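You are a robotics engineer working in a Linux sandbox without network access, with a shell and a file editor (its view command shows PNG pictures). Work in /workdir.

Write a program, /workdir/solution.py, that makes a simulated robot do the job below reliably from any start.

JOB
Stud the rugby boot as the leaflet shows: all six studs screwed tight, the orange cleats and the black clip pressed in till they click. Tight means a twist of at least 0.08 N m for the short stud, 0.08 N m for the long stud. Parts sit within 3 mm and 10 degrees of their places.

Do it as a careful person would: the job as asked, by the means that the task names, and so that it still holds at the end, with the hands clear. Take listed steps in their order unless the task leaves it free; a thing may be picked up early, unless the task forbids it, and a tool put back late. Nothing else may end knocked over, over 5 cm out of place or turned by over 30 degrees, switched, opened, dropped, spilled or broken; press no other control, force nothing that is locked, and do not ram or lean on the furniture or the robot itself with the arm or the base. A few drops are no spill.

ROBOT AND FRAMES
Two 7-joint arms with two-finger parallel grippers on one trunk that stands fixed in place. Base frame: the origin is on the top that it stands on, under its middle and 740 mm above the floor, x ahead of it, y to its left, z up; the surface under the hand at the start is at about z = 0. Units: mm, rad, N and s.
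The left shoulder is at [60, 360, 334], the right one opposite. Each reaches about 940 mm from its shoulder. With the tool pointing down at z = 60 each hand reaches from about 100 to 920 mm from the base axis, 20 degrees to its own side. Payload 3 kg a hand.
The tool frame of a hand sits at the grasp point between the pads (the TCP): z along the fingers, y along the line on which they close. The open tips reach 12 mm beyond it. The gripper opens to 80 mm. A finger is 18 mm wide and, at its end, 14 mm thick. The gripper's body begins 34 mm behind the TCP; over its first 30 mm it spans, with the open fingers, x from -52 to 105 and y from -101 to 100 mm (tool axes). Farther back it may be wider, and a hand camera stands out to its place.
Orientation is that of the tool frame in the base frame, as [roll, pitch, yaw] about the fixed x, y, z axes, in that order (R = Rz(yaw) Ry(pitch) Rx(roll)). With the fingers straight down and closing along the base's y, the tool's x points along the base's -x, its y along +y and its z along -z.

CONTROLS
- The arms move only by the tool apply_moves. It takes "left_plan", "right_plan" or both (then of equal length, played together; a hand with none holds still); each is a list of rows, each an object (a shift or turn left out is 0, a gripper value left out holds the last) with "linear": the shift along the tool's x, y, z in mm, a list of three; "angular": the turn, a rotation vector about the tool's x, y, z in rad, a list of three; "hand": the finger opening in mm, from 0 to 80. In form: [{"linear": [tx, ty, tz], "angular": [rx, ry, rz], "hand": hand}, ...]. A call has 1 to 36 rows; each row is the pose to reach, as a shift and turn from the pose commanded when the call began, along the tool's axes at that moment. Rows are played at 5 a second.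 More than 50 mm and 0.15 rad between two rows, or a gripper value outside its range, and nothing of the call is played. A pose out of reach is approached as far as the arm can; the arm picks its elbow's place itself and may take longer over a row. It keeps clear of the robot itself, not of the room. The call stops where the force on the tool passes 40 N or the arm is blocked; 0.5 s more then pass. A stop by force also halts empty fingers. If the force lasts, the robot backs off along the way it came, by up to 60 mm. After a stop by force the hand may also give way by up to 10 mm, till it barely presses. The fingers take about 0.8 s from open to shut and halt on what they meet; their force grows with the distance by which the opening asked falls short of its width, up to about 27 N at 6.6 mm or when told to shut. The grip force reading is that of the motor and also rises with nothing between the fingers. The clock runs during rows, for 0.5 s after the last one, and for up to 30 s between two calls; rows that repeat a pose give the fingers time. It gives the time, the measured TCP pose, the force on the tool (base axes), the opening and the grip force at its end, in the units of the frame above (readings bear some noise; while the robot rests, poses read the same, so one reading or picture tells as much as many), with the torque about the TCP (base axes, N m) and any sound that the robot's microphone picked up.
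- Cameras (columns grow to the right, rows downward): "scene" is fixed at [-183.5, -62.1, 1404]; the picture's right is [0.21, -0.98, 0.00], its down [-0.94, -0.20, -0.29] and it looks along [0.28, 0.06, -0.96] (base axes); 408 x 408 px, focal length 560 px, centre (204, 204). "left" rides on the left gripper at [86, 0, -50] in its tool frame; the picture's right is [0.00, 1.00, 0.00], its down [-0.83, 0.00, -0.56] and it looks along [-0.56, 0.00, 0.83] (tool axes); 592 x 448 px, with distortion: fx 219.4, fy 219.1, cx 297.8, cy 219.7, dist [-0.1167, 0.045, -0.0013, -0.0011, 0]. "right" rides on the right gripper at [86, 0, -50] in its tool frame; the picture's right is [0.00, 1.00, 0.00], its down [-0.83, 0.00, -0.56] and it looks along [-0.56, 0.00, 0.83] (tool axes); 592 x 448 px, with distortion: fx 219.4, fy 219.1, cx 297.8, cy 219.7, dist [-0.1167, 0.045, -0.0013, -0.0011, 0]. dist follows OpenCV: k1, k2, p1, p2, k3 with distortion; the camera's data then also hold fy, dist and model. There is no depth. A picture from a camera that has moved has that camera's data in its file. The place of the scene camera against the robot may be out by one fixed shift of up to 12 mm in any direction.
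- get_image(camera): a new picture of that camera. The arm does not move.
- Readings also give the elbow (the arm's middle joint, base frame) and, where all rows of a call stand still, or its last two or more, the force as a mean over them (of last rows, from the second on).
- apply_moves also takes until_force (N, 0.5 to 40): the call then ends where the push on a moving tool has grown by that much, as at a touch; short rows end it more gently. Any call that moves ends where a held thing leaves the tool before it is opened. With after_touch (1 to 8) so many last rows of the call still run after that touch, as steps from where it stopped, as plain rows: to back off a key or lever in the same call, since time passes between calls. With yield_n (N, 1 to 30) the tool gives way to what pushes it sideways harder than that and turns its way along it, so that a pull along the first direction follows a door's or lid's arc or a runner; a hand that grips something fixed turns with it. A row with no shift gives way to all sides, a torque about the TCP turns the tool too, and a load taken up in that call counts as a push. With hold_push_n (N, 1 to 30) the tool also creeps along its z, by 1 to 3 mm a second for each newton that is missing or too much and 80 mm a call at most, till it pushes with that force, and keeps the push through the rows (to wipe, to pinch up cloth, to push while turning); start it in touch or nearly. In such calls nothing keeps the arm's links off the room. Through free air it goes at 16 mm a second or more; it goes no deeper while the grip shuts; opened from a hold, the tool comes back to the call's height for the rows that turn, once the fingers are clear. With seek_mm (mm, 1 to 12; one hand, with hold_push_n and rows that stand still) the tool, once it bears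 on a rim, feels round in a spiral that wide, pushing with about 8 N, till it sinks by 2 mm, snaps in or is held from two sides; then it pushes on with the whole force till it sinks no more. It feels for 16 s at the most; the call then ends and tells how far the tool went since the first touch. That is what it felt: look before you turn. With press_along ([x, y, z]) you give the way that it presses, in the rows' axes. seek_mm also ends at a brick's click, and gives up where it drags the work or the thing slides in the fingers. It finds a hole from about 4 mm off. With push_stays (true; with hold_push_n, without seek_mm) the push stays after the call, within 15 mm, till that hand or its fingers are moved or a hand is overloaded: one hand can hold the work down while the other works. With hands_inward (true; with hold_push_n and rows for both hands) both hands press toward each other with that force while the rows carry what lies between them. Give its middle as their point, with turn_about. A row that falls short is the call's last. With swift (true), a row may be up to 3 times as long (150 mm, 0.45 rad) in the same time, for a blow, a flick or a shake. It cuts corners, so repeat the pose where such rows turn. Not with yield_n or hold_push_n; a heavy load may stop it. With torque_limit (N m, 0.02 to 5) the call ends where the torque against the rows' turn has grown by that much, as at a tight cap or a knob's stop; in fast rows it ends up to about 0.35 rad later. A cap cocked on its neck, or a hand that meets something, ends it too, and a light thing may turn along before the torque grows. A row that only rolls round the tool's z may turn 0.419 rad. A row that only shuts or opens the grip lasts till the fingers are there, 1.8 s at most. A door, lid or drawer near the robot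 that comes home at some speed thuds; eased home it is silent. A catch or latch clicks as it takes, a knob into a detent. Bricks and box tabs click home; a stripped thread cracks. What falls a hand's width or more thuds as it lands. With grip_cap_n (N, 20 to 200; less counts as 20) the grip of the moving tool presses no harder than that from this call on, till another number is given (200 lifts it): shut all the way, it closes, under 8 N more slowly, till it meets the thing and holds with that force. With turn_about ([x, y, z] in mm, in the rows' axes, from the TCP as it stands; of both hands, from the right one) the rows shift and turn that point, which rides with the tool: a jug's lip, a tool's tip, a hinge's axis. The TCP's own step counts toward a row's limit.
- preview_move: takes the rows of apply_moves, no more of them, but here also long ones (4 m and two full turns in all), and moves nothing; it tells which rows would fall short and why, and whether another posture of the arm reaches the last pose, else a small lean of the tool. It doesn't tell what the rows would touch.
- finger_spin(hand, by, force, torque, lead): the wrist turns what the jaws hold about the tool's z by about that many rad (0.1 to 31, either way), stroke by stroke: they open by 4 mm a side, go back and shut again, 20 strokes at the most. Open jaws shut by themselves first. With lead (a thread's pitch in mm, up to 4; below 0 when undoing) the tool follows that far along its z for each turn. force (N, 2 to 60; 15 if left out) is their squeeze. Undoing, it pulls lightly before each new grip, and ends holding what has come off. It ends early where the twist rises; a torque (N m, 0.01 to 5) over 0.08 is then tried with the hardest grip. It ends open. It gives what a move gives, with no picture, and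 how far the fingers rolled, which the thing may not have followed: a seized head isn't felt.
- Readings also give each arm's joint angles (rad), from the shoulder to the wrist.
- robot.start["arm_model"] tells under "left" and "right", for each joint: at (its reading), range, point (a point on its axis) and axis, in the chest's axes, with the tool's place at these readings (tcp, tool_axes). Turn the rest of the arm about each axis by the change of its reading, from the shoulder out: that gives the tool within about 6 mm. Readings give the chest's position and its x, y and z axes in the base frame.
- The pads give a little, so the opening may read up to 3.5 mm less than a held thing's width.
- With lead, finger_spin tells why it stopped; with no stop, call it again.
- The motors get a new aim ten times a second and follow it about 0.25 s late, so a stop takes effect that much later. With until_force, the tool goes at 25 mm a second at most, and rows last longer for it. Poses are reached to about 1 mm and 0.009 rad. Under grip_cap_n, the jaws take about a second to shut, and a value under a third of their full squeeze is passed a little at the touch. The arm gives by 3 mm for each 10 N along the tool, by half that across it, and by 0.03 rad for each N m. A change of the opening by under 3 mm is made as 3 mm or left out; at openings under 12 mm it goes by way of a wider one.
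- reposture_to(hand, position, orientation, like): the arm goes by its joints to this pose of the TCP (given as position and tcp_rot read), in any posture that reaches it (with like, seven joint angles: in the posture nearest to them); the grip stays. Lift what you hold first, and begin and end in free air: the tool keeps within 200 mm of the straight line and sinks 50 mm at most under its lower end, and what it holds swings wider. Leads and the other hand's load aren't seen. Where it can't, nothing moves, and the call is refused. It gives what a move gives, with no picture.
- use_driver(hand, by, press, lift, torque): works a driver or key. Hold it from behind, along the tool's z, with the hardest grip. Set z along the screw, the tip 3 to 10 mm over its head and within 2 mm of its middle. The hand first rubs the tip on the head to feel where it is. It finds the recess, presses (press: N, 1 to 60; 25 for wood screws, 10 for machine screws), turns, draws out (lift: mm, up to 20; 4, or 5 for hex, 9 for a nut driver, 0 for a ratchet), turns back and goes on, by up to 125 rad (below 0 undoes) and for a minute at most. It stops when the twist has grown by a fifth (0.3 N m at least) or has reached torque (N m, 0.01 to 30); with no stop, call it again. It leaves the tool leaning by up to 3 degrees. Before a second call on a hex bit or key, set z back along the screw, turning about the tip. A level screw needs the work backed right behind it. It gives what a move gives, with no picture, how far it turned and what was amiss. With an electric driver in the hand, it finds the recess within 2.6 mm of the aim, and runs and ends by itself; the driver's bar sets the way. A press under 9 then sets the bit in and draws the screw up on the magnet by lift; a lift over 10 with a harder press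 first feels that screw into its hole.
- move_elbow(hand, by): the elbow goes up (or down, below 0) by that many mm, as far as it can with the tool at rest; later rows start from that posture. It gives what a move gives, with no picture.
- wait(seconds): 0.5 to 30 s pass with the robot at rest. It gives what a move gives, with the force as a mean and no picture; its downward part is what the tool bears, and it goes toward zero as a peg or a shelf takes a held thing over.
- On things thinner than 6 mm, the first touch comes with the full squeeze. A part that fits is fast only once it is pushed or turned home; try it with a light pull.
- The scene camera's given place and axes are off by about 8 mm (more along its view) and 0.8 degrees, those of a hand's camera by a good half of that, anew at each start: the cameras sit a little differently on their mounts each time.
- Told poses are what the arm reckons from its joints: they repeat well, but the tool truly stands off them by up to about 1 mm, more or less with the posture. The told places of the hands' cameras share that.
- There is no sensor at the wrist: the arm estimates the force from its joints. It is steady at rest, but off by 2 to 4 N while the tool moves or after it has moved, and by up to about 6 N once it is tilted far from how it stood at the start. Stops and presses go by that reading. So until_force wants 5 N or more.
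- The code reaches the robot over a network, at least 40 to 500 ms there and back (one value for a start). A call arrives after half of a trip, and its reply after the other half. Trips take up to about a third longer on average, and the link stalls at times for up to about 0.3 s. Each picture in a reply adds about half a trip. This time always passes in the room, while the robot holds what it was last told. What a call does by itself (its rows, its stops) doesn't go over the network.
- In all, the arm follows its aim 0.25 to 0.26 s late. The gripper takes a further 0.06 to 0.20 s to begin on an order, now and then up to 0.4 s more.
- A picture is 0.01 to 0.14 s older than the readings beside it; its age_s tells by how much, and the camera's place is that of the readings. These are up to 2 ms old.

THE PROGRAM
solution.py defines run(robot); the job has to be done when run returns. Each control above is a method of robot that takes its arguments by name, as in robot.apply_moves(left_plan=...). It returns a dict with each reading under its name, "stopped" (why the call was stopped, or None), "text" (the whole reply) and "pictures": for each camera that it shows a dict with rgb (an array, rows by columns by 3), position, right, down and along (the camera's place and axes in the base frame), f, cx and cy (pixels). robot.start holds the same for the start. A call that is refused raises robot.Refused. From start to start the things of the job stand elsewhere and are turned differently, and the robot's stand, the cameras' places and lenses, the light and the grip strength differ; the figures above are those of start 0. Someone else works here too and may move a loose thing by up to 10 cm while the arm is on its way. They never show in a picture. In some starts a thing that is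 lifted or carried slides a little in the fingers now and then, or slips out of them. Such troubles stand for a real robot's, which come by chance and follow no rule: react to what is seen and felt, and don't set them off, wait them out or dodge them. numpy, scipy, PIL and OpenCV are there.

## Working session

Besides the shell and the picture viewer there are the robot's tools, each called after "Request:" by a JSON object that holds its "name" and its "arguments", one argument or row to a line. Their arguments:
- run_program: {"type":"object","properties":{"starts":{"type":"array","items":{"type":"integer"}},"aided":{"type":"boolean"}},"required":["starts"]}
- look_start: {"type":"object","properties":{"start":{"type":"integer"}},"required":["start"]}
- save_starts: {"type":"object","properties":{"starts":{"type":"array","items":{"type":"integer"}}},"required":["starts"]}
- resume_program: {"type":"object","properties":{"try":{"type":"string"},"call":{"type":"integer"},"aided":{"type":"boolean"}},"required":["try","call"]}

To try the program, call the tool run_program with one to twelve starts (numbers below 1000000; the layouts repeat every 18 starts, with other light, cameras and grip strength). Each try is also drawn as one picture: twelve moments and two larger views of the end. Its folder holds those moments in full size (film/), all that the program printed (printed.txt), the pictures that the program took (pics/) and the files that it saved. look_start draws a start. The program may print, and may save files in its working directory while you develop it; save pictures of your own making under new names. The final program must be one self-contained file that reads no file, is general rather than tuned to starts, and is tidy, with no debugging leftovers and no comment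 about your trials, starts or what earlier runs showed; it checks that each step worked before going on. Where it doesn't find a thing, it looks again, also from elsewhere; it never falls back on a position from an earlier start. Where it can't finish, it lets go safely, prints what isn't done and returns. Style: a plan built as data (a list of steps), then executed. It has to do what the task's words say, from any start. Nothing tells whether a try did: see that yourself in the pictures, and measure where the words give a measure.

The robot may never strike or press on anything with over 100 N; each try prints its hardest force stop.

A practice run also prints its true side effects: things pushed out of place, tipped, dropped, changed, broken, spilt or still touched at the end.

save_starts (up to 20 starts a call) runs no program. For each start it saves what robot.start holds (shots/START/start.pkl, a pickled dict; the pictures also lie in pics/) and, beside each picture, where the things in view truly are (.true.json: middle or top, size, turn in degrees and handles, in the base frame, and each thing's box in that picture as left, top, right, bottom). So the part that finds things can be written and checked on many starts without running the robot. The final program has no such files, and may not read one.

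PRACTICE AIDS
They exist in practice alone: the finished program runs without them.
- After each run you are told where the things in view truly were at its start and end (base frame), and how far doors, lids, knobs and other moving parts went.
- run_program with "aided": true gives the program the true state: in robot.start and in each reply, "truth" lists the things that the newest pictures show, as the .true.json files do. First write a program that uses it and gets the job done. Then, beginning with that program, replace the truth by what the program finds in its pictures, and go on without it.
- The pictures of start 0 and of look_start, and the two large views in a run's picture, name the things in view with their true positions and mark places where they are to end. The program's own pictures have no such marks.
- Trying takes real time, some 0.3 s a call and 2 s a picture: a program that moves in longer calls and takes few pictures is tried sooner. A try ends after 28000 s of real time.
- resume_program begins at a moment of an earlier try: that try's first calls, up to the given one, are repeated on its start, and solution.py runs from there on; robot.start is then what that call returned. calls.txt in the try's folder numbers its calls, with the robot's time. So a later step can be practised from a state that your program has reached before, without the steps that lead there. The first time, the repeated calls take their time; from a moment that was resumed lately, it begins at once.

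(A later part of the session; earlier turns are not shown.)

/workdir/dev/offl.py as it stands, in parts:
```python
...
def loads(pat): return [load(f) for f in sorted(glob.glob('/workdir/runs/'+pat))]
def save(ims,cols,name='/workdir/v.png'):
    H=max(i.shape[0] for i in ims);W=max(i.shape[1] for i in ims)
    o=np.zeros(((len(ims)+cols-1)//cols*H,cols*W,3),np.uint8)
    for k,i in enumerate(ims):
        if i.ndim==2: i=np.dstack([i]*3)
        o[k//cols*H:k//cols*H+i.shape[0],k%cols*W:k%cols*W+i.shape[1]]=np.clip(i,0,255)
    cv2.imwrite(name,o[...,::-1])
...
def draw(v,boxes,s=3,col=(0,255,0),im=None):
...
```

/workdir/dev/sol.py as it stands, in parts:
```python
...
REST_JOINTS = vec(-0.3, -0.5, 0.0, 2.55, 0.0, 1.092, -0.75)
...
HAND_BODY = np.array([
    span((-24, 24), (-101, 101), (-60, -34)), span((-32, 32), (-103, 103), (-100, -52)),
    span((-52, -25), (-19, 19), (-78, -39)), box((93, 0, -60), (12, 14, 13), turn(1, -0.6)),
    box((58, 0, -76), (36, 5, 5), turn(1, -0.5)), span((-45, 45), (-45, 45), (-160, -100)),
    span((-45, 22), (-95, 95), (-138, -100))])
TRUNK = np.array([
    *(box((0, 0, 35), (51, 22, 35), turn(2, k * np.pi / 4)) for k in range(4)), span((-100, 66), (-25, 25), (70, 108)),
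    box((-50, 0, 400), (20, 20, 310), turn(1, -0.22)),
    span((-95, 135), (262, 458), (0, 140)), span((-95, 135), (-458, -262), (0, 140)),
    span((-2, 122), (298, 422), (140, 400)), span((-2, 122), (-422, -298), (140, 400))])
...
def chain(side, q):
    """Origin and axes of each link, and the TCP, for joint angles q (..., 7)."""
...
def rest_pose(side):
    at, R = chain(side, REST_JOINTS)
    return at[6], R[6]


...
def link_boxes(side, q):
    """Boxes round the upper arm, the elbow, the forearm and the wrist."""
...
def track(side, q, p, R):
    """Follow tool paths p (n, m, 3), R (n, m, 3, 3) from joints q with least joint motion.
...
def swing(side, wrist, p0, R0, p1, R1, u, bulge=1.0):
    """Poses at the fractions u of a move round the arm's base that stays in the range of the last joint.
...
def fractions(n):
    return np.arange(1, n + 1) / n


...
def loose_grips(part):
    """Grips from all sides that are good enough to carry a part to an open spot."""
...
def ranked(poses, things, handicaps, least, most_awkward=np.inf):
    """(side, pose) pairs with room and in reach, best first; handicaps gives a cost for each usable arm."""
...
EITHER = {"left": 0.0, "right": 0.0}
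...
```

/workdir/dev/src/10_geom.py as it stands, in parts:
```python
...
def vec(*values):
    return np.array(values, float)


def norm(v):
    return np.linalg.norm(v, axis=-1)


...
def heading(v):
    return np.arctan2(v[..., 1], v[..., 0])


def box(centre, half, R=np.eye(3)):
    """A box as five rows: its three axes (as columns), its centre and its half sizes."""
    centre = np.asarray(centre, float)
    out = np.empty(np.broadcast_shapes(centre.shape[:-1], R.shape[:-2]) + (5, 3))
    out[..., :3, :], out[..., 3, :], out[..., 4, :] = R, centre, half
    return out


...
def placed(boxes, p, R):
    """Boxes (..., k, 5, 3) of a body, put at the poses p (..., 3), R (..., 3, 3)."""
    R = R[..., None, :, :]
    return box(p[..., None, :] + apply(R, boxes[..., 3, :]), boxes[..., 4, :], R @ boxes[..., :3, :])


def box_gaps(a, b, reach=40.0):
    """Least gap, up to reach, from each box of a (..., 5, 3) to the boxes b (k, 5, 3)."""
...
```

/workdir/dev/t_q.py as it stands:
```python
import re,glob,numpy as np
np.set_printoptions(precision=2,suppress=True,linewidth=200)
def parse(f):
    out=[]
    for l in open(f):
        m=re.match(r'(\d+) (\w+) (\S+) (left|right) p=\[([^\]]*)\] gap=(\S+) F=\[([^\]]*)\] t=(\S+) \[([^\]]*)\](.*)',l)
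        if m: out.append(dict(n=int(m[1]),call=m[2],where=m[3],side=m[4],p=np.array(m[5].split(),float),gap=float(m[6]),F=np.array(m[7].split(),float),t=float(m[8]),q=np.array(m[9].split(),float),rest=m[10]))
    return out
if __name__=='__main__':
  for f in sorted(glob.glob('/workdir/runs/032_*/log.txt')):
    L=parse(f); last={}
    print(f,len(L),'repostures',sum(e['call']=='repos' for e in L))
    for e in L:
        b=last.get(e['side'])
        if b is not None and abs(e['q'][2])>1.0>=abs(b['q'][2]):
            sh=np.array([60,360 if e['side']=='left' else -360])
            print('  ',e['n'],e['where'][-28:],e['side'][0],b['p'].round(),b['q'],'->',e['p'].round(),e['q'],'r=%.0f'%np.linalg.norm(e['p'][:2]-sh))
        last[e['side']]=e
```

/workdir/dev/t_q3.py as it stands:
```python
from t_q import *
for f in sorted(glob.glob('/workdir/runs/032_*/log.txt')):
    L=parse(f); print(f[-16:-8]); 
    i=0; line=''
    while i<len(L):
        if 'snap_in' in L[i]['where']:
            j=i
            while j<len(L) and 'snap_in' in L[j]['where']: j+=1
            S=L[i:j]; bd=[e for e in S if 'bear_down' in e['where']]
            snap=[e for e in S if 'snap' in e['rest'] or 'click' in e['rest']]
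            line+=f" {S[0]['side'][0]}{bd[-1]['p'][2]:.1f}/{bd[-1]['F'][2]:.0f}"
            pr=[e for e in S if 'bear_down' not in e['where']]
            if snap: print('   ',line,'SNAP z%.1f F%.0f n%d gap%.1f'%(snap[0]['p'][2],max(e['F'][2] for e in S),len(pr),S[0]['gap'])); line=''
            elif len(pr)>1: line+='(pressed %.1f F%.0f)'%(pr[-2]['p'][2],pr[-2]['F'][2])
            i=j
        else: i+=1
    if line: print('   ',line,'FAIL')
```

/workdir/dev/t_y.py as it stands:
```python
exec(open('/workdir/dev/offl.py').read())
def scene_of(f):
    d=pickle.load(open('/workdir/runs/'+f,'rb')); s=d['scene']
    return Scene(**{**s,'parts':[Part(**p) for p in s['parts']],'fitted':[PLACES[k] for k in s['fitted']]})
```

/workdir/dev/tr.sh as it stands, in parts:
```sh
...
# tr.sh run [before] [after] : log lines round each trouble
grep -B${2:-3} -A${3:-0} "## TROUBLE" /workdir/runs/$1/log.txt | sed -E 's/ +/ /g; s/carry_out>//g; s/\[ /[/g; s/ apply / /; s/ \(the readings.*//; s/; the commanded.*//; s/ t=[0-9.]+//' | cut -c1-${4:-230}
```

```bash
cd /workdir/dev; python3 t_q3.py | cut -c1-200
```

```text
_start36
_start37
     l137.4/3 l139.1/4 l138.7/4 l138.6/5 l138.5/7 l138.9/5 l138.5/4 l141.6/11 l138.3/6 l142.0/11 l141.5/13 l137.7/5 l137.5/6 l141.1/10 l137.7/4 l141.2/10 l137.4/5 l141.2/10 l137.3/6 SNAP z135.7 F16 n5
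     l137.4/7 l137.6/6 l137.5/4 l137.7/4 l137.5/4 l133.4/7 SNAP z131.4 F16 n4 gap11.5
     l140.7/5 SNAP z139.3 F17 n5 gap11.5
_start39
     r135.6/3 SNAP z134.1 F17 n6 gap11.5
     l134.3/4 SNAP z133.2 F14 n3 gap11.5
     l138.9/5 SNAP z137.6 F18 n4 gap11.5
     r137.3/3 SNAP z135.1 F24 n7 gap11.5
     l139.0/12 SNAP z137.9 F18 n2 gap20.1
_start42
_start43
     r136.1/6 SNAP z134.8 F16 n6 gap11.4
     r135.6/3 SNAP z133.8 F16 n7 gap11.6
_start45
     r134.8/4 SNAP z133.3 F18 n6 gap11.5
     r135.8/8 SNAP z134.9 F14 n3 gap11.5
     l142.7/3(pressed 128.5 F6) l141.5/2 SNAP z136.1 F21 n10 gap11.5
     l142.7/2 l144.6/6 l140.8/3 SNAP z139.2 F16 n5 gap11.5
     l139.4/4 SNAP z138.2 F21 n6 gap20.4
_start48
     r138.4/2 r135.3/3 SNAP z133.7 F13 n5 gap11.5
     r134.6/2 SNAP z132.9 F10 n5 gap11.5
     l139.9/4 SNAP z138.4 F16 n5 gap11.5
     r138.2/1 SNAP z137.1 F13 n4 gap11.5
     r139.1/2 SNAP z137.8 F17 n5 gap20.2
_start49
     r134.6/4 SNAP z132.6 F16 n6 gap11.4
     r134.4/3(pressed 132.2 F3) r137.2/4 SNAP z135.1 F15 n5 gap11.4
     r144.9/6 r145.7/9 r141.8/5 SNAP z140.7 F17 n5 gap11.4
     r138.0/5 SNAP z136.2 F17 n5 gap11.4
     l139.4/4 SNAP z138.3 F19 n5 gap20.0
_start50
     l136.9/2 SNAP z132.6 F11 n6 gap11.6
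     r134.8/4 SNAP z133.5 F20 n5 gap11.5
     l139.7/2 SNAP z138.5 F14 n5 gap11.5
     l138.3/2 SNAP z137.0 F13 n5 gap11.5
     l139.0/4 SNAP z137.9 F16 n5 gap20.1
_start51
     r136.3/4 SNAP z134.6 F15 n4 gap11.2
     r135.5/6 SNAP z133.8 F17 n4 gap11.6
     r140.7/3 SNAP z139.2 F16 n4 gap11.6
_start53
     l135.3/6 SNAP z133.6 F17 n4 gap11.6
     l135.5/4 SNAP z134.3 F17 n4 gap11.6
     r140.1/2 SNAP z138.9 F19 n5 gap11.6
     l138.2/4 SNAP z137.1 F16 n5 gap11.2
     l139.2/7 SNAP z138.0 F20 n5 gap19.8
_start56
     r138.2/1 r137.2/4 SNAP z132.2 F24 n11 gap12.4
     r138.5/3 r139.3/5 r135.3/3 SNAP z134.0 F16 n5 gap11.6
     l140.5/4 SNAP z138.9 F14 n4 gap11.8
     l138.9/4 SNAP z137.9 F16 n5 gap11.6
     l139.0/6 SNAP z137.9 F19 n5 gap20.2
```

```bash
cd /workdir/dev; grep -n "JOINT_LOW\|JOINT_HIGH\|REST_JOINTS =" src/20_kin.py | head -4; for s in 0 3 7 11; do grep -E "tighten" ../runs/033_start$s/log.txt | sed -E 's/carry_out>//; s/ +/ /g; s/\[ /[/g' | awk 'NR==2||NR==5||NR==26||NR==27||NR==28||NR==30||NR==33||NR==54||NR==55' | cut -c1-250; echo; done
```

```text
6:JOINT_LOW = vec(-2.862, -1.728, -2.862, 0.105, -2.862, -0.576, -3.648)
7:JOINT_HIGH = vec(2.862, 1.728, 2.862, 3.037, 2.862, 3.124, 2.077)
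8:REST_JOINTS = vec(-0.3, -0.5, 0.0, 2.55, 0.0, 1.092, -0.75)
81:                free = np.where(step > 0, q < JOINT_HIGH - JOINT_ROOM, q > JOINT_LOW + JOINT_ROOM) * free
180 apply screw_in>tighten>roll left p=[227.3 -78.3 144.8] gap=25.8 F=[0.2 -0.9 0.2] t=256.5 [0.75 0.12 0.45 2.5 -0.09 0.55 1.64] 
183 apply screw_in>tighten>roll left p=[226.1 -74.7 143.7] gap=14.7 F=[-3.7 14.6 7. ] t=261.6 [0.21 0.18 0.96 2.5 -0.27 0.56 -2.43] 
204 apply screw_in>tighten>grip>line left p=[226.7 -76.9 140.9] gap=25.8 F=[0.8 -0.2 0.6] t=302.1 [0.26 0.19 0.92 2.5 -0.28 0.55 -2.43] 
205 apply screw_in>tighten>roll left p=[226.7 -79.1 141.7] gap=25.8 F=[1. -1.2 1.1] t=305.4 [0.75 0.12 0.44 2.5 -0.09 0.53 1.64] 
206 apply screw_in>tighten>line left p=[226.8 -78.9 141.7] gap=25.8 F=[1.2 -1.1 1. ] t=306.2 [0.75 0.12 0.44 2.5 -0.09 0.53 1.63] 
208 apply screw_in>tighten>roll left p=[226.9 -78.5 141.1] gap=14.7 F=[1.3 -1.5 -0.2] t=311.3 [0.26 0.19 0.92 2.5 -0.28 0.55 -2.43] 
211 finge screw_in>tighten>tighten left p=[223. -75.7 139.6] gap=25.1 F=[0. 0.5 0.5] t=362.6 [0.4 0.15 0.79 2.51 -0.23 0.53 -1.33] ['fingers rolled: 12.235', 'strokes: 6', 'stopped: the twist at the wrist rose to the torque asked for']
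316 apply screw_in>tighten>grip>line left p=[219. -120.5 144.2] gap=25.8 F=[-0.2 -1.1 0.1] t=507.7 [0.22 0.36 1. 2.36 -0.51 0.64 -2.25] 
317 apply screw_in>tighten>roll left p=[218.9 -120.3 143.8] gap=25.8 F=[0.5 0.5 0.9] t=511.1 [0.87 0.2 0.37 2.38 -0.12 0.58 1.67] 

136 apply screw_in>tighten>roll right p=[326.5 21. 144.5] gap=25.7 F=[0.6 -0.8 -0.8] t=213.3 [0.4 0.11 0.55 2.52 -0.11 0.53 -2.48] 
139 apply screw_in>tighten>roll right p=[326.9 21.7 143.3] gap=14.8 F=[0. 3.5 0. ] t=218.9 [0.7 0.1 0.26 2.51 -0.05 0.54 1.68] 
160 apply screw_in>tighten>grip>line right p=[326.4 20.6 142.1] gap=25.7 F=[0.7 0.3 0.9] t=261.9 [0.72 0.1 0.24 2.52 -0.05 0.53 1.68] 
161 apply screw_in>tighten>roll right p=[327.2 20.1 141.9] gap=25.7 F=[-1.9 -0.9 -0.6] t=265.5 [0.35 0.12 0.59 2.52 -0.13 0.53 -2.47] 
162 apply screw_in>tighten>line right p=[327.3 20.1 142. ] gap=25.7 F=[-2.1 -0.8 -0.6] t=266.4 [0.35 0.12 0.59 2.52 -0.13 0.53 -2.46] 
164 apply screw_in>tighten>roll right p=[326.8 20.9 140.8] gap=14.8 F=[1.5 0.6 -2.1] t=271.9 [0.69 0.11 0.27 2.52 -0.05 0.53 1.67] 
167 finge screw_in>tighten>tighten right p=[326.3 20.6 139.3] gap=25.0 F=[-0.5 -0.6 0.7] t=323.3 [0.48 0.12 0.47 2.52 -0.12 0.52 -0.56] ['fingers rolled: 11.275', 'strokes: 6', 'stopped: the twist at the wrist rose to the torque asked for']
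269 apply screw_in>tighten>grip>line left p=[325.8 -23.3 141.8] gap=25.7 F=[-0.1 1. 1. ] t=475.3 [0.19 0.14 0.75 2.51 -0.19 0.53 -2.7 ] 
270 apply screw_in>tighten>roll left p=[325.6 -23.1 142. ] gap=25.7 F=[0.3 0.6 0.8] t=478.9 [0.59 0.11 0.36 2.52 -0.08 0.52 1.41] 

163 apply screw_in>tighten>roll right p=[326.2 120.8 144.7] gap=25.6 F=[-0.8 0.3 1.1] t=288.1 [0.28 0.41 0.78 2.21 -0.45 0.69 -2.13] 
166 apply screw_in>tighten>roll right p=[326.2 123.6 145.3] gap=14.7 F=[-3.2 7.4 0.3] t=294.3 [0.93 0.3 0.13 2.21 -0.05 0.64 1.79] 
187 apply screw_in>tighten>grip>line right p=[326.1 121. 143. ] gap=25.6 F=[0.2 1.6 0.5] t=341.4 [0.91 0.3 0.15 2.22 -0.07 0.63 1.8 ] 
188 apply screw_in>tighten>roll right p=[326.7 120.9 142.2] gap=25.6 F=[-0.6 1. -0.7] t=345.1 [0.24 0.44 0.83 2.2 -0.5 0.7 -2.1 ] 
189 apply screw_in>tighten>line right p=[326.5 121.2 142.4] gap=25.6 F=[-0.7 0.9 -0.3] t=346.1 [0.24 0.44 0.82 2.2 -0.5 0.7 -2.1 ] 
191 apply screw_in>tighten>roll right p=[326.1 122.1 142.7] gap=14.7 F=[-1.2 4. 0. ] t=351.2 [0.91 0.3 0.15 2.22 -0.08 0.63 1.81] 
194 finge screw_in>tighten>tighten right p=[325.5 121.1 140.4] gap=25.0 F=[-1.5 0.2 1.4] t=402.7 [0.54 0.34 0.52 2.22 -0.27 0.64 -0.35] ['fingers rolled: 11.275', 'strokes: 6', 'stopped: the twist at the wrist rose to the torque asked for']
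296 apply screw_in>tighten>grip>line right p=[323.8 77.7 141.6] gap=25.6 F=[-1.3 0.9 -0.7] t=573.6 [0.88 0.21 0.15 2.36 -0.05 0.57 1.74] 
297 apply screw_in>tighten>roll right p=[323.8 77.5 141.8] gap=25.6 F=[-0.8 0.3 0.1] t=577.2 [0.32 0.27 0.68 2.35 -0.3 0.6 -2.29] 

141 apply screw_in>tighten>roll left p=[326.6 20.8 145.2] gap=25.9 F=[-0.6 -0.5 0. ] t=210.0 [0.42 0.01 0.48 2.63 -0.02 0.5 1.29] 
144 apply screw_in>tighten>roll left p=[326.4 23.2 143.7] gap=14.9 F=[-2.8 6.8 2.7] t=215.8 [0.36 0.01 0.54 2.63 -0.01 0.5 -2.92] 
165 apply screw_in>tighten>grip>line left p=[326.9 21.5 142.1] gap=25.9 F=[0.3 -1.6 0. ] t=259.2 [0.37 0.02 0.53 2.63 -0.01 0.49 -2.92] 
166 apply screw_in>tighten>roll left p=[327.2 20.9 142.6] gap=25.9 F=[0. 0. 1.3] t=262.7 [0.45 0.02 0.45 2.63 -0.02 0.49 1.29] 
167 apply screw_in>tighten>line left p=[327.3 20.9 141.5] gap=25.9 F=[-0.5 0.3 1.4] t=263.5 [0.45 0.02 0.45 2.63 -0.02 0.48 1.28] 
169 apply screw_in>tighten>roll left p=[326.9 21.4 140.9] gap=14.9 F=[0.1 3.8 0.6] t=268.1 [0.37 0.03 0.53 2.63 -0.02 0.49 -2.91] 
172 finge screw_in>tighten>tighten left p=[327.2 21. 140.7] gap=25.0 F=[-0.8 -0.9 1.8] t=318.3 [0.43 0.03 0.47 2.63 -0.03 0.48 -0.6 ] ['fingers rolled: 11.188', 'strokes: 6', 'stopped: the twist at the wrist rose to the torque asked for']
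279 apply screw_in>tighten>grip>line right p=[327.9 -24.1 139.6] gap=25.9 F=[-2.2 0.8 -0.5] t=476.5 [0.47 0.03 0.42 2.63 -0.04 0.49 1.59] 
280 apply screw_in>tighten>roll right p=[327.4 -24. 140. ] gap=25.9 F=[-0.4 -1.8 1.9] t=479.9 [0.38 0.02 0.52 2.63 -0.03 0.48 -2.61] 
```

```bash
cd /workdir/dev; cat src/20_kin.py; cat src/50_parts.py; cat t_grip.py
```

```text
# ---------------------------------------------------------------- the robot's body

SHOULDER = {"left": vec(60, 360, 334), "right": vec(60, -360, 334)}
MIRROR = {"left": -1.0, "right": 1.0}
JOINT_LOW = vec(-2.862, -1.728, -2.862, 0.105, -2.862, -0.576, -3.648)
JOINT_HIGH = vec(2.862, 1.728, 2.862, 3.037, 2.862, 3.124, 2.077)
REST_JOINTS = vec(-0.3, -0.5, 0.0, 2.55, 0.0, 1.092, -0.75)
JOINT_ROOM = 0.06
EASY_ELBOW, CRAMPED_ELBOW = 2.72, 2.88
TIP = 12.0
HAND_BODY = np.array([
    span((-24, 24), (-101, 101), (-60, -34)), span((-32, 32), (-103, 103), (-100, -52)),
    span((-52, -25), (-19, 19), (-78, -39)), box((93, 0, -60), (12, 14, 13), turn(1, -0.6)),
    box((58, 0, -76), (36, 5, 5), turn(1, -0.5)), span((-45, 45), (-45, 45), (-160, -100)),
    span((-45, 22), (-95, 95), (-138, -100))])
TRUNK = np.array([
    *(box((0, 0, 35), (51, 22, 35), turn(2, k * np.pi / 4)) for k in range(4)), span((-100, 66), (-25, 25), (70, 108)),
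    box((-50, 0, 400), (20, 20, 310), turn(1, -0.22)),
    span((-95, 135), (262, 458), (0, 140)), span((-95, 135), (-458, -262), (0, 140)),
    span((-2, 122), (298, 422), (140, 400)), span((-2, 122), (-422, -298), (140, 400))])


def finger_boxes(opening):
    """The two finger ends, then the two finger roots, in the tool frame."""
    return np.stack([box(np.multiply.outer(opening / 2 + y, vec(0, s, 0)) + vec(0, 0, z), half) for y, z, half in
                     ((7.2, 2.5, (8.8, 7.2, 9.5)), (15, -21, (10.5, 11.5, 14))) for s in (1, -1)], -3)


def chain(side, q):
    """Origin and axes of each link, and the TCP, for joint angles q (..., 7)."""
    s = MIRROR[side]
    R = [turn(2, s * q[..., 0])]
    for i in range(1, 7):
        R.append(R[-1] @ (turn(1, q[..., i]) if i % 2 else turn(2, s * q[..., i])))
    shoulder = np.broadcast_to(SHOULDER[side], q.shape[:-1] + (3,))
    elbow = shoulder + R[2] @ vec(82.5, 0, 316)
    wrist = elbow + R[3] @ vec(-82.5, 0, 384)
    tcp = wrist + R[5] @ vec(-88, 0, 207)
    return [shoulder] * 3 + [elbow, wrist, wrist, tcp], R


def rest_pose(side):
    at, R = chain(side, REST_JOINTS)
    return at[6], R[6]


def foreign(side, things):
    """The things other than the arm's own base."""
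    return things[norm(things[:, 3, :2] - SHOULDER[side][:2]) > 60]


def link_boxes(side, q):
    """Boxes round the upper arm, the elbow, the forearm and the wrist."""
    at, R = chain(side, q)
    parts = ((2, (0, 0, 200), (58, 58, 120)), (3, (0, 0, 0), (60, 112, 60)),
             (3, (-82.5, 0, 140), (58, 58, 110)), (4, (0, 0, -70), (56, 56, 120)),
             (4, (0, 85 * MIRROR[side], -70), (48, 45, 120)), (5, (-42, 0, -5), (92, 52, 56)))
    return np.stack([box(at[i] + R[i] @ vec(*c), half, R[i]) for i, c, half in parts], -3)


def track(side, q, p, R):
    """Follow tool paths p (n, m, 3), R (n, m, 3, 3) from joints q with least joint motion.

    Gives the joints along each path and the room left to the joint limits (below 0 if it fails).
    """
    q = np.array(np.broadcast_to(q, (len(p), 7)))
    joints, room = [], np.full(len(p), np.inf)
    for k in range(p.shape[1]):
        for _ in range(4):
            at, axes = chain(side, q)
            spin = np.stack([A[..., 1] if i % 2 else MIRROR[side] * A[..., 2] for i, A in enumerate(axes)], 1)
            J = np.concatenate([np.cross(spin, at[6][:, None] - np.stack(at, 1)) / 300, spin], 2)
            skew = R[:, k] @ inv(axes[6])
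            twist = (skew - inv(skew))[:, (2, 0, 1), (1, 2, 0)] / 2
            error = np.concatenate([(p[:, k] - at[6]) / 300, twist], 1)
            free = np.ones(q.shape)
            for _ in range(2):
                moving = J * free[..., None]
                step = (moving @ np.linalg.solve(inv(moving) @ moving + 1e-4 * np.eye(6), error[..., None]))[..., 0]
                free = np.where(step > 0, q < JOINT_HIGH - JOINT_ROOM, q > JOINT_LOW + JOINT_ROOM) * free
            q = np.clip(q + np.clip(step, -0.6, 0.6), JOINT_LOW + JOINT_ROOM, JOINT_HIGH - JOINT_ROOM)
        joints.append(q)
        limits = np.minimum(q - JOINT_LOW, JOINT_HIGH - q).min(1)
        room = np.minimum(room, np.where((norm(error) < 0.02) & (q[:, 3] > 0.75), limits, -1.0))
    return np.stack(joints, 1), room


def straight(p0, R0, p1, R1, u):
    """Poses at the fractions u of a straight move."""
    p = p0[..., None, :] + u[:, None] * (p1 - p0)[..., None, :]
    return p, R0[..., None, :, :] @ exp_rot(u[:, None] * log_rot(inv(R0) @ R1)[..., None, :])


def swing(side, wrist, p0, R0, p1, R1, u, bulge=1.0):
    """Poses at the fractions u of a move round the arm's base that stays in the range of the last joint.

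    With a bulge under 1 the tool keeps nearer to the straight line.
    """
    def polar(p, R, roll):
        d = p - SHOULDER[side]
        local = turn(2, -heading(d)) @ R
        lean = np.cross(-UP, local[..., 2])
        lean = lean / np.sinc(np.arccos(np.clip(-local[..., 2, 2], -1, 1)) / np.pi)[..., None]
        yaw = wrap(heading(-(exp_rot(-lean) @ local)[..., 0]), -MIRROR[side] * roll)
        return np.stack([norm(d[..., :2]), heading(d), d[..., 2], yaw, lean[..., 0], lean[..., 1]], -1)

    a, b = polar(p0, R0, wrist)[..., None, :], polar(p1, R1, REST_JOINTS[6])[..., None, :]
    r, bearing, z, yaw, lx, ly = np.moveaxis(a + u[:, None] * (b - a), -1, 0)
    arc = SHOULDER[side] + np.stack([r * np.cos(bearing), r * np.sin(bearing), z], -1)
    chord = p0[..., None, :] + u[:, None] * (p1 - p0)[..., None, :]
    return chord + bulge * (arc - chord), turn(2, bearing) @ exp_rot(np.stack([lx, ly, 0 * lx], -1)) @ tool(yaw)



# ---------------------------------------------------------------- the parts

def rings(*levels, n=16):
    """Corners of a convex piece from (z, half length along x, radius) levels."""
    angle = (np.arange(n) + 0.5) * 2 * np.pi / n
    x, y = np.cos(angle) / np.cos(np.pi / n), np.sin(angle) / np.cos(np.pi / n)
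    ends = [np.stack([r * x + h * np.sign(x), r * y, z + 0 * x], 1) for z, h, r in levels]
    sides = [(u * h, s * r, z) for z, h, r in levels if h for s in (1, -1) for u in np.linspace(-0.75, 0.75, 7)]
    return np.vstack([*ends, np.reshape(sides, (-1, 3))])


@dataclass(frozen=True)
class Shape:
    """A kind of part. Its origin is the middle of its seat; z runs from its foot to its head.

    rests gives the ways in which it can lie, each as its tilt (degrees) and the height of its origin.
    """
    foot: np.ndarray
    body: tuple
    rests: dict
    foot_width: float
    grip_width: float

    @property
    def corners(self):
        return np.vstack([self.foot, *self.body])

    @property
    def ready(self):
        """The rest from which the part can be taken for fitting."""
        return next(iter(self.rests))


def stud_shape(*head):
    body = rings((0, 0, 8.7), (1.5, 0, 8.7)), rings((1.5, 0, 8), (6, 0, 8), (10, 0, 8), n=6), rings((10, 0, 6.8), *head)
    rests = {"lying": (90, 8.0), "leaning": (41, 5.6), "upright": (0, 5.0)}
    return Shape(rings((-5, 0, 2.5), (0, 0, 2.5)), body, rests, 5, 16)


SHAPES = {
    "long stud": stud_shape((20, 0, 4.9), (21.7, 0, 3)),
    "short stud": stud_shape((15, 0, 5.2), (17, 0, 3)),
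    "cleat": Shape(rings((-5, 4.5, 2.4), (0, 4.5, 2.4)), (rings((0, 6, 6), (8, 6, 5.5), (15, 4.5, 4.5)),),
                   {"lying": (95, 6.1), "upright": (0, 5.0), "inverted": (180, 15.0)}, 14, 13),
    "clip": Shape(rings((-5, 13.3, 2.4), (0, 13.3, 2.4)), (rings((0, 16.5, 10.5), (8, 16.5, 10.5), (10, 16.5, 9)),),
                  {"upright": (0, 5.0), "leaning": (31, 5.5), "lying": (90, 10.5), "inverted": (180, 10.0)}, 5, 21)}


@dataclass(eq=False)
class Part:
    """A loose part: how it rests, where its middle is, and the way that its foot points (rad)."""
    kind: str
    rest: str
    xy: np.ndarray
    yaw: float
    floor: float = 0.0
    seen_by: str = None
    staged: bool = False
    failures: int = 0

    def pose(self):
        return resting_pose(self.kind, self.rest, self.xy, self.yaw, self.floor)

    def corners(self):
        p, R = self.pose()
        return p + SHAPES[self.kind].corners @ R.T

    def middle(self):
        return np.r_[self.xy, self.floor + 7]

    def box(self):
        R = turn(2, self.yaw)
        local = self.corners() @ R
        return box(R @ (local.max(0) + local.min(0)) / 2, np.ptp(local, axis=0) / 2, R)


def resting_pose(kind, rest, xy, yaw, floor=0.0):
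    """Poses of a part at rest with its middle over xy (..., 2)."""
    tilt, height = SHAPES[kind].rests[rest]
    tilted = turn(2, -np.pi / 2) @ turn(0, np.radians(tilt))
    corners = SHAPES[kind].corners @ tilted.T
    offset = np.r_[-(corners.max(0) + corners.min(0))[:2] / 2, floor + height]
    return np.asarray(xy) @ np.eye(2, 3) + apply(turn(2, yaw), offset), turn(2, yaw) @ tilted
exec(open('/workdir/dev/offl.py').read())
from multiprocessing import Pool
H={'left':0,'right':0}
def one(n):
    S=pushed(n); s=''; t0=time.time(); order=list(SHAPES)
    for part in sorted(S.parts,key=lambda p:order.index(p.kind)):
        k=order.index(part.kind); S.fitted=[p for p in PLACES if order.index(p.kind)<=k]
        th=replace(S,parts=[p for p in S.parts if order.index(p.kind)>=k]).things(part)
        r=next(ranked(loose_grips(part),th,H,4),None) or next(ranked(loose_grips(part),th,H,0.1),None)
        if not r: s+=f'\n    NONE {part.kind} {part.rest} {part.xy} yaw {np.degrees(part.yaw):.0f} floor {part.floor} boot={S.boot[:2]}'; continue
        side,b=r; sd=next(ranked(set_downs(S,part,b,H),th,{side:0},4),None); v=next(ranked(view_poses(part.middle(),S.tall_things(),b.R,[]),th,H,10),None)
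        rc=reach_cost(side,b.p[None],b.R[None],th)[0]
        if b.cost+rc>10 or sd is None or v is None:
            s+=f"\n    {part.kind} {part.rest} {part.xy} {part.xy-S.boot[:2]} {side} cost {b.cost:.1f}+{rc:.1f} room {room_for(b.p[None],b.R[None],b.opening[None],th)[0]:.1f} pitch {np.arcsin(b.R[2,0]):.2f} askew {np.degrees(wrap(heading(-b.R[:,0])-part.yaw)):.0f} spare {b.opening-b.width:.0f}"
            s+=f" | down {sd and round(sd[1].cost,1)} | view {v and round(v[1].cost,1)}"
    return f'{n} {time.time()-t0:.0f}s {len(S.parts)} {s}'
with Pool(2) as P:
    for s in P.imap(one,eval(sys.argv[1])): print(s,flush=True)
```

```bash
cd /workdir/dev; grep "## preview" ../runs/033_start7/log.txt | cut -c1-700 | sed -n '1p;4p;7p'; grep -h "## preview" ../runs/03[23]_*/log.txt | sed -E 's/.*\(row [0-9]+: //; s/; short by.*rad//' | cut -c1-150 | sort | uniq -c | sort -rn | head; python3 - <<'E'
import re,glob
for f in sorted(glob.glob('/workdir/runs/032_*/log.txt')):
    t=open(f).read().split('## STEP')
    print(f[-15:-8],[round(sum(map(float,re.findall(r'rolled: ([-0-9.]+)',s))),1) for s in t if s.startswith(' screw')])
E
```

```text
## preview 321 right [304.43 224.96  29.8 ] right hand would fall short: row 12, 13, 14, 15, 16, 17, 18, 19, 20, 21, 22, 23, 24, 25, 26 (row 12: the arm would meet the other arm; short by 6.0 mm and 0.14 rad; another posture of the arm reaches the last pose)
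## preview 327 right [304.43 224.96  29.8 ] right hand would fall short: row 22, 23, 24, 25, 26, 27, 28 (row 22: the arm would meet the other arm; short by 12.0 mm and 0.017 rad; another posture of the arm reaches the last pose)
## preview 331 right [302.1 241.9  29.8] right hand would fall short: row 23, 24, 25, 26, 27, 28, 29 (row 23: the arm would meet the other arm; short by 16.0 mm and 0.017 rad; another posture of the arm reaches the last pose)
     42 the arm would meet the other arm; another posture of the arm reaches the last pose)
     19 the arm would meet the robot's body about the base axes)
      4 the arm would meet the robot's body; another posture of the arm reaches the last pose)
      1 the arm would meet the other arm about the base axes)
      1 joint 3, 7 at its end (1 is at the shoulder); another posture of the arm reaches the last pose)
start36 [36.2, 36.3, 0]
start37 [36.2, 36.5, 35.8, 39.1, 35.9, 36.0]
start39 [36.3, 36.3, 36.2, 37.3, 36.2, 36.3]
start42 [36.2, 1.6]
start43 [36.2, 36.5, 37.1, 35.4, 36.3, 36.2]
start45 [35.8, 36.1, 36.2, 36.2, 35.8, 36.0]
start48 [36.2, 36.3, 35.6, 36.3, 35.8, 36.3]
start49 [36.2, 36.2, 35.8, 36.2, 35.9, 36.3]
start50 [35.7, 36.3, 35.8, 36.0, 35.8, 36.0]
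start51 [36.2, 36.2, 36.2, 36.3, 36.0, 36.2]
start53 [36.2, 36.3, 35.8, 38.1, 35.8, 36.1]
start56 [36.4, 36.3, 36.2, 37.3, 35.8, 35.8]
```

```bash
cd /workdir/dev; ls ../runs/033_start7/*.state; cat > t_z.py <<'E'
exec(open('/workdir/dev/t_y.py').read())
S=scene_of('033_start7/state_0314.state')
part=[p for p in S.parts if p.kind=='cleat' and norm(p.xy-(314,225))<15][0]
part.xy=vec(314.1,225.3); part.yaw=np.radians(-33); part.rest='lying'; part.floor=12
print(S.boot,S.jig,[(b[3].round(),b[4].round()) for b in S.flats])
things=S.things(part)
Lb=link_boxes('left',REST_JOINTS); Lh=placed(HAND_BODY,*rest_pose('left'))
for room in (4,1,-6):
    slim=box(things[:, 3], things[:, 4] + min(room, 0) * vec(1, 1, 0), things[:, :3])
    G=list(ranked(loose_grips(part),slim,EITHER,max(room,1)))
    print(room,len(G))
    for side,g in G[:14]:
        q,_=track(side, REST_JOINTS, *swing(side, REST_JOINTS[6], *rest_pose(side), g.p[None], g.R[None], fractions(6))); q=q[0,-1]
        B=link_boxes(side,q); at,_=chain(side,q)
        print(side,g.p.round(),g.back.round(1),'pitch %.2f head %.0f cost %.1f op %.0f'%(np.arcsin(g.R[2,0]),np.degrees(heading(g.R[:,0])),g.cost,g.opening),q.round(2),'wrist',at[4].round(),'elb',at[3].round(),
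          'base',box_gaps(B,TRUNK[[6,8]],200).round(),'links',box_gaps(B,Lb,200).min().round(),box_gaps(B,Lh,200).min().round(),'hand-base',box_gaps(placed(HAND_BODY,g.p,g.R),TRUNK[[6,8]],200).min().round())
E
python3 t_z.py; cat src/10_geom.py | sed -n 60,109p
```

```text
../runs/033_start7/state_0000.state
../runs/033_start7/state_0065.state
../runs/033_start7/state_0200.state
../runs/033_start7/state_0314.state
../runs/033_start7/state_0401.state
[354.79 150.38 124.43   0.21   0.22  -0.07] [356.58 150.19 124.01   0.02   0.15   0.49] [(array([366., -91.,   8.]), array([46., 66.,  8.])), (array([366., 385.,   8.]), array([42., 66.,  8.])), (array([ 544., -279.,    2.]), array([132.,  64.,   2.]))]
4 0
1 0
-6 1
right [307. 243.  30.] [-0.3 -0.   0.9] pitch -0.66 head -176 cost 20.9 op 70 [ 0.22  1.67  1.38  1.88 -2.31  1.74  2.02] wrist [217. 153. 219.] elb [ 347. -211.  288.] base [200. 200. 200.  96.  96.  17.] links 164.0 200.0 hand-base 35.0
def tool(yaw, pitch=0.0, roll=0.0):
    """Fingers down; at yaw 0 they close along y and the camera is on the robot's side."""
    return turn(2, yaw) @ turn(1, np.pi) @ turn(1, pitch) @ turn(0, roll)


def heading(v):
    return np.arctan2(v[..., 1], v[..., 0])


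def box(centre, half, R=np.eye(3)):
    """A box as five rows: its three axes (as columns), its centre and its half sizes."""
    centre = np.asarray(centre, float)
    out = np.empty(np.broadcast_shapes(centre.shape[:-1], R.shape[:-2]) + (5, 3))
    out[..., :3, :], out[..., 3, :], out[..., 4, :] = R, centre, half
    return out


def span(x, y, z, R=np.eye(3)):
    """A box from its ranges along three axes."""
    lo, hi = np.transpose([x, y, z]).astype(float)
    return box((lo + hi) / 2, (hi - lo) / 2, R)


def top(b):
    return b[3, 2] + np.abs(b[2]) @ b[4]


def placed(boxes, p, R):
    """Boxes (..., k, 5, 3) of a body, put at the poses p (..., 3), R (..., 3, 3)."""
    R = R[..., None, :, :]
    return box(p[..., None, :] + apply(R, boxes[..., 3, :]), boxes[..., 4, :], R @ boxes[..., :3, :])


def box_gaps(a, b, reach=40.0):
    """Least gap, up to reach, from each box of a (..., 5, 3) to the boxes b (k, 5, 3)."""
    shape, a = a.shape[:-2], a.reshape(-1, 5, 3)
    gaps = np.full(len(a), float(reach))
    local = np.einsum("kji,nkj->nki", b[:, :3], a[:, None, 3] - b[:, 3])
    i, k = np.nonzero(norm(np.maximum(np.abs(local) - b[:, 4], 0)) < norm(a[:, 4])[:, None] + reach)
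    C, t, ha, hb = inv(b[k, :3]) @ a[i, :3], local[i, k], a[i, 4], b[k, 4]
    best = np.maximum((np.abs(t) - hb - apply(np.abs(C), ha)).max(1, initial=-np.inf),
                      (np.abs(apply(inv(C), t)) - ha - apply(np.abs(inv(C)), hb)).max(1, initial=-np.inf))
    near = best < reach
    i, C, t, ha, hb, best = (v[near] for v in (i, C, t, ha, hb, best))
    axes = np.cross(np.eye(3)[None, :, None], inv(C)[:, None]).reshape(-1, 9, 3)
    apart = np.abs(apply(axes, t)) - apply(np.abs(axes), hb) - apply(np.abs(axes @ C), ha)
    apart = np.where(norm(axes) > 0.05, apart / np.maximum(norm(axes), 0.05), -np.inf)
    np.minimum.at(gaps, i, np.maximum(best, apart.max(1)))
    return gaps.reshape(shape)
```

```bash
cd /workdir/dev; ls ../runs/033_start7/*.pkl | tail -14; cat > t_z.py <<'E'
exec(open('/workdir/dev/t_y.py').read())
S=scene_of('033_start7/state_0314.state')
v=loads('033_start7/0319_*.pkl')[0]
part=[p for p in S.parts if p.kind=='cleat' and norm(p.xy-(314,225))<15][0]
im=draw(v,[],2); im2=draw(v,S.things(),2)
save([im,im2],1)
E
python3 t_z.py
```

```text
../runs/033_start7/0200_measure_boot_right.pkl
../runs/033_start7/0207_inspect_left.pkl
../runs/033_start7/0212_confirm_left.pkl
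../runs/033_start7/0229_inspect_left.pkl
../runs/033_start7/0235_confirm_left.pkl
../runs/033_start7/0263_measure_boot_right.pkl
../runs/033_start7/0271_catch_thread_right.pkl
../runs/033_start7/0274_catch_thread_right.pkl
../runs/033_start7/0314_measure_boot_right.pkl
../runs/033_start7/0319_inspect_right.pkl
../runs/033_start7/0338_inspect_right.pkl
../runs/033_start7/0345_confirm_left.pkl
../runs/033_start7/0382_measure_boot_right.pkl
../runs/033_start7/0401_measure_boot_right.pkl
```

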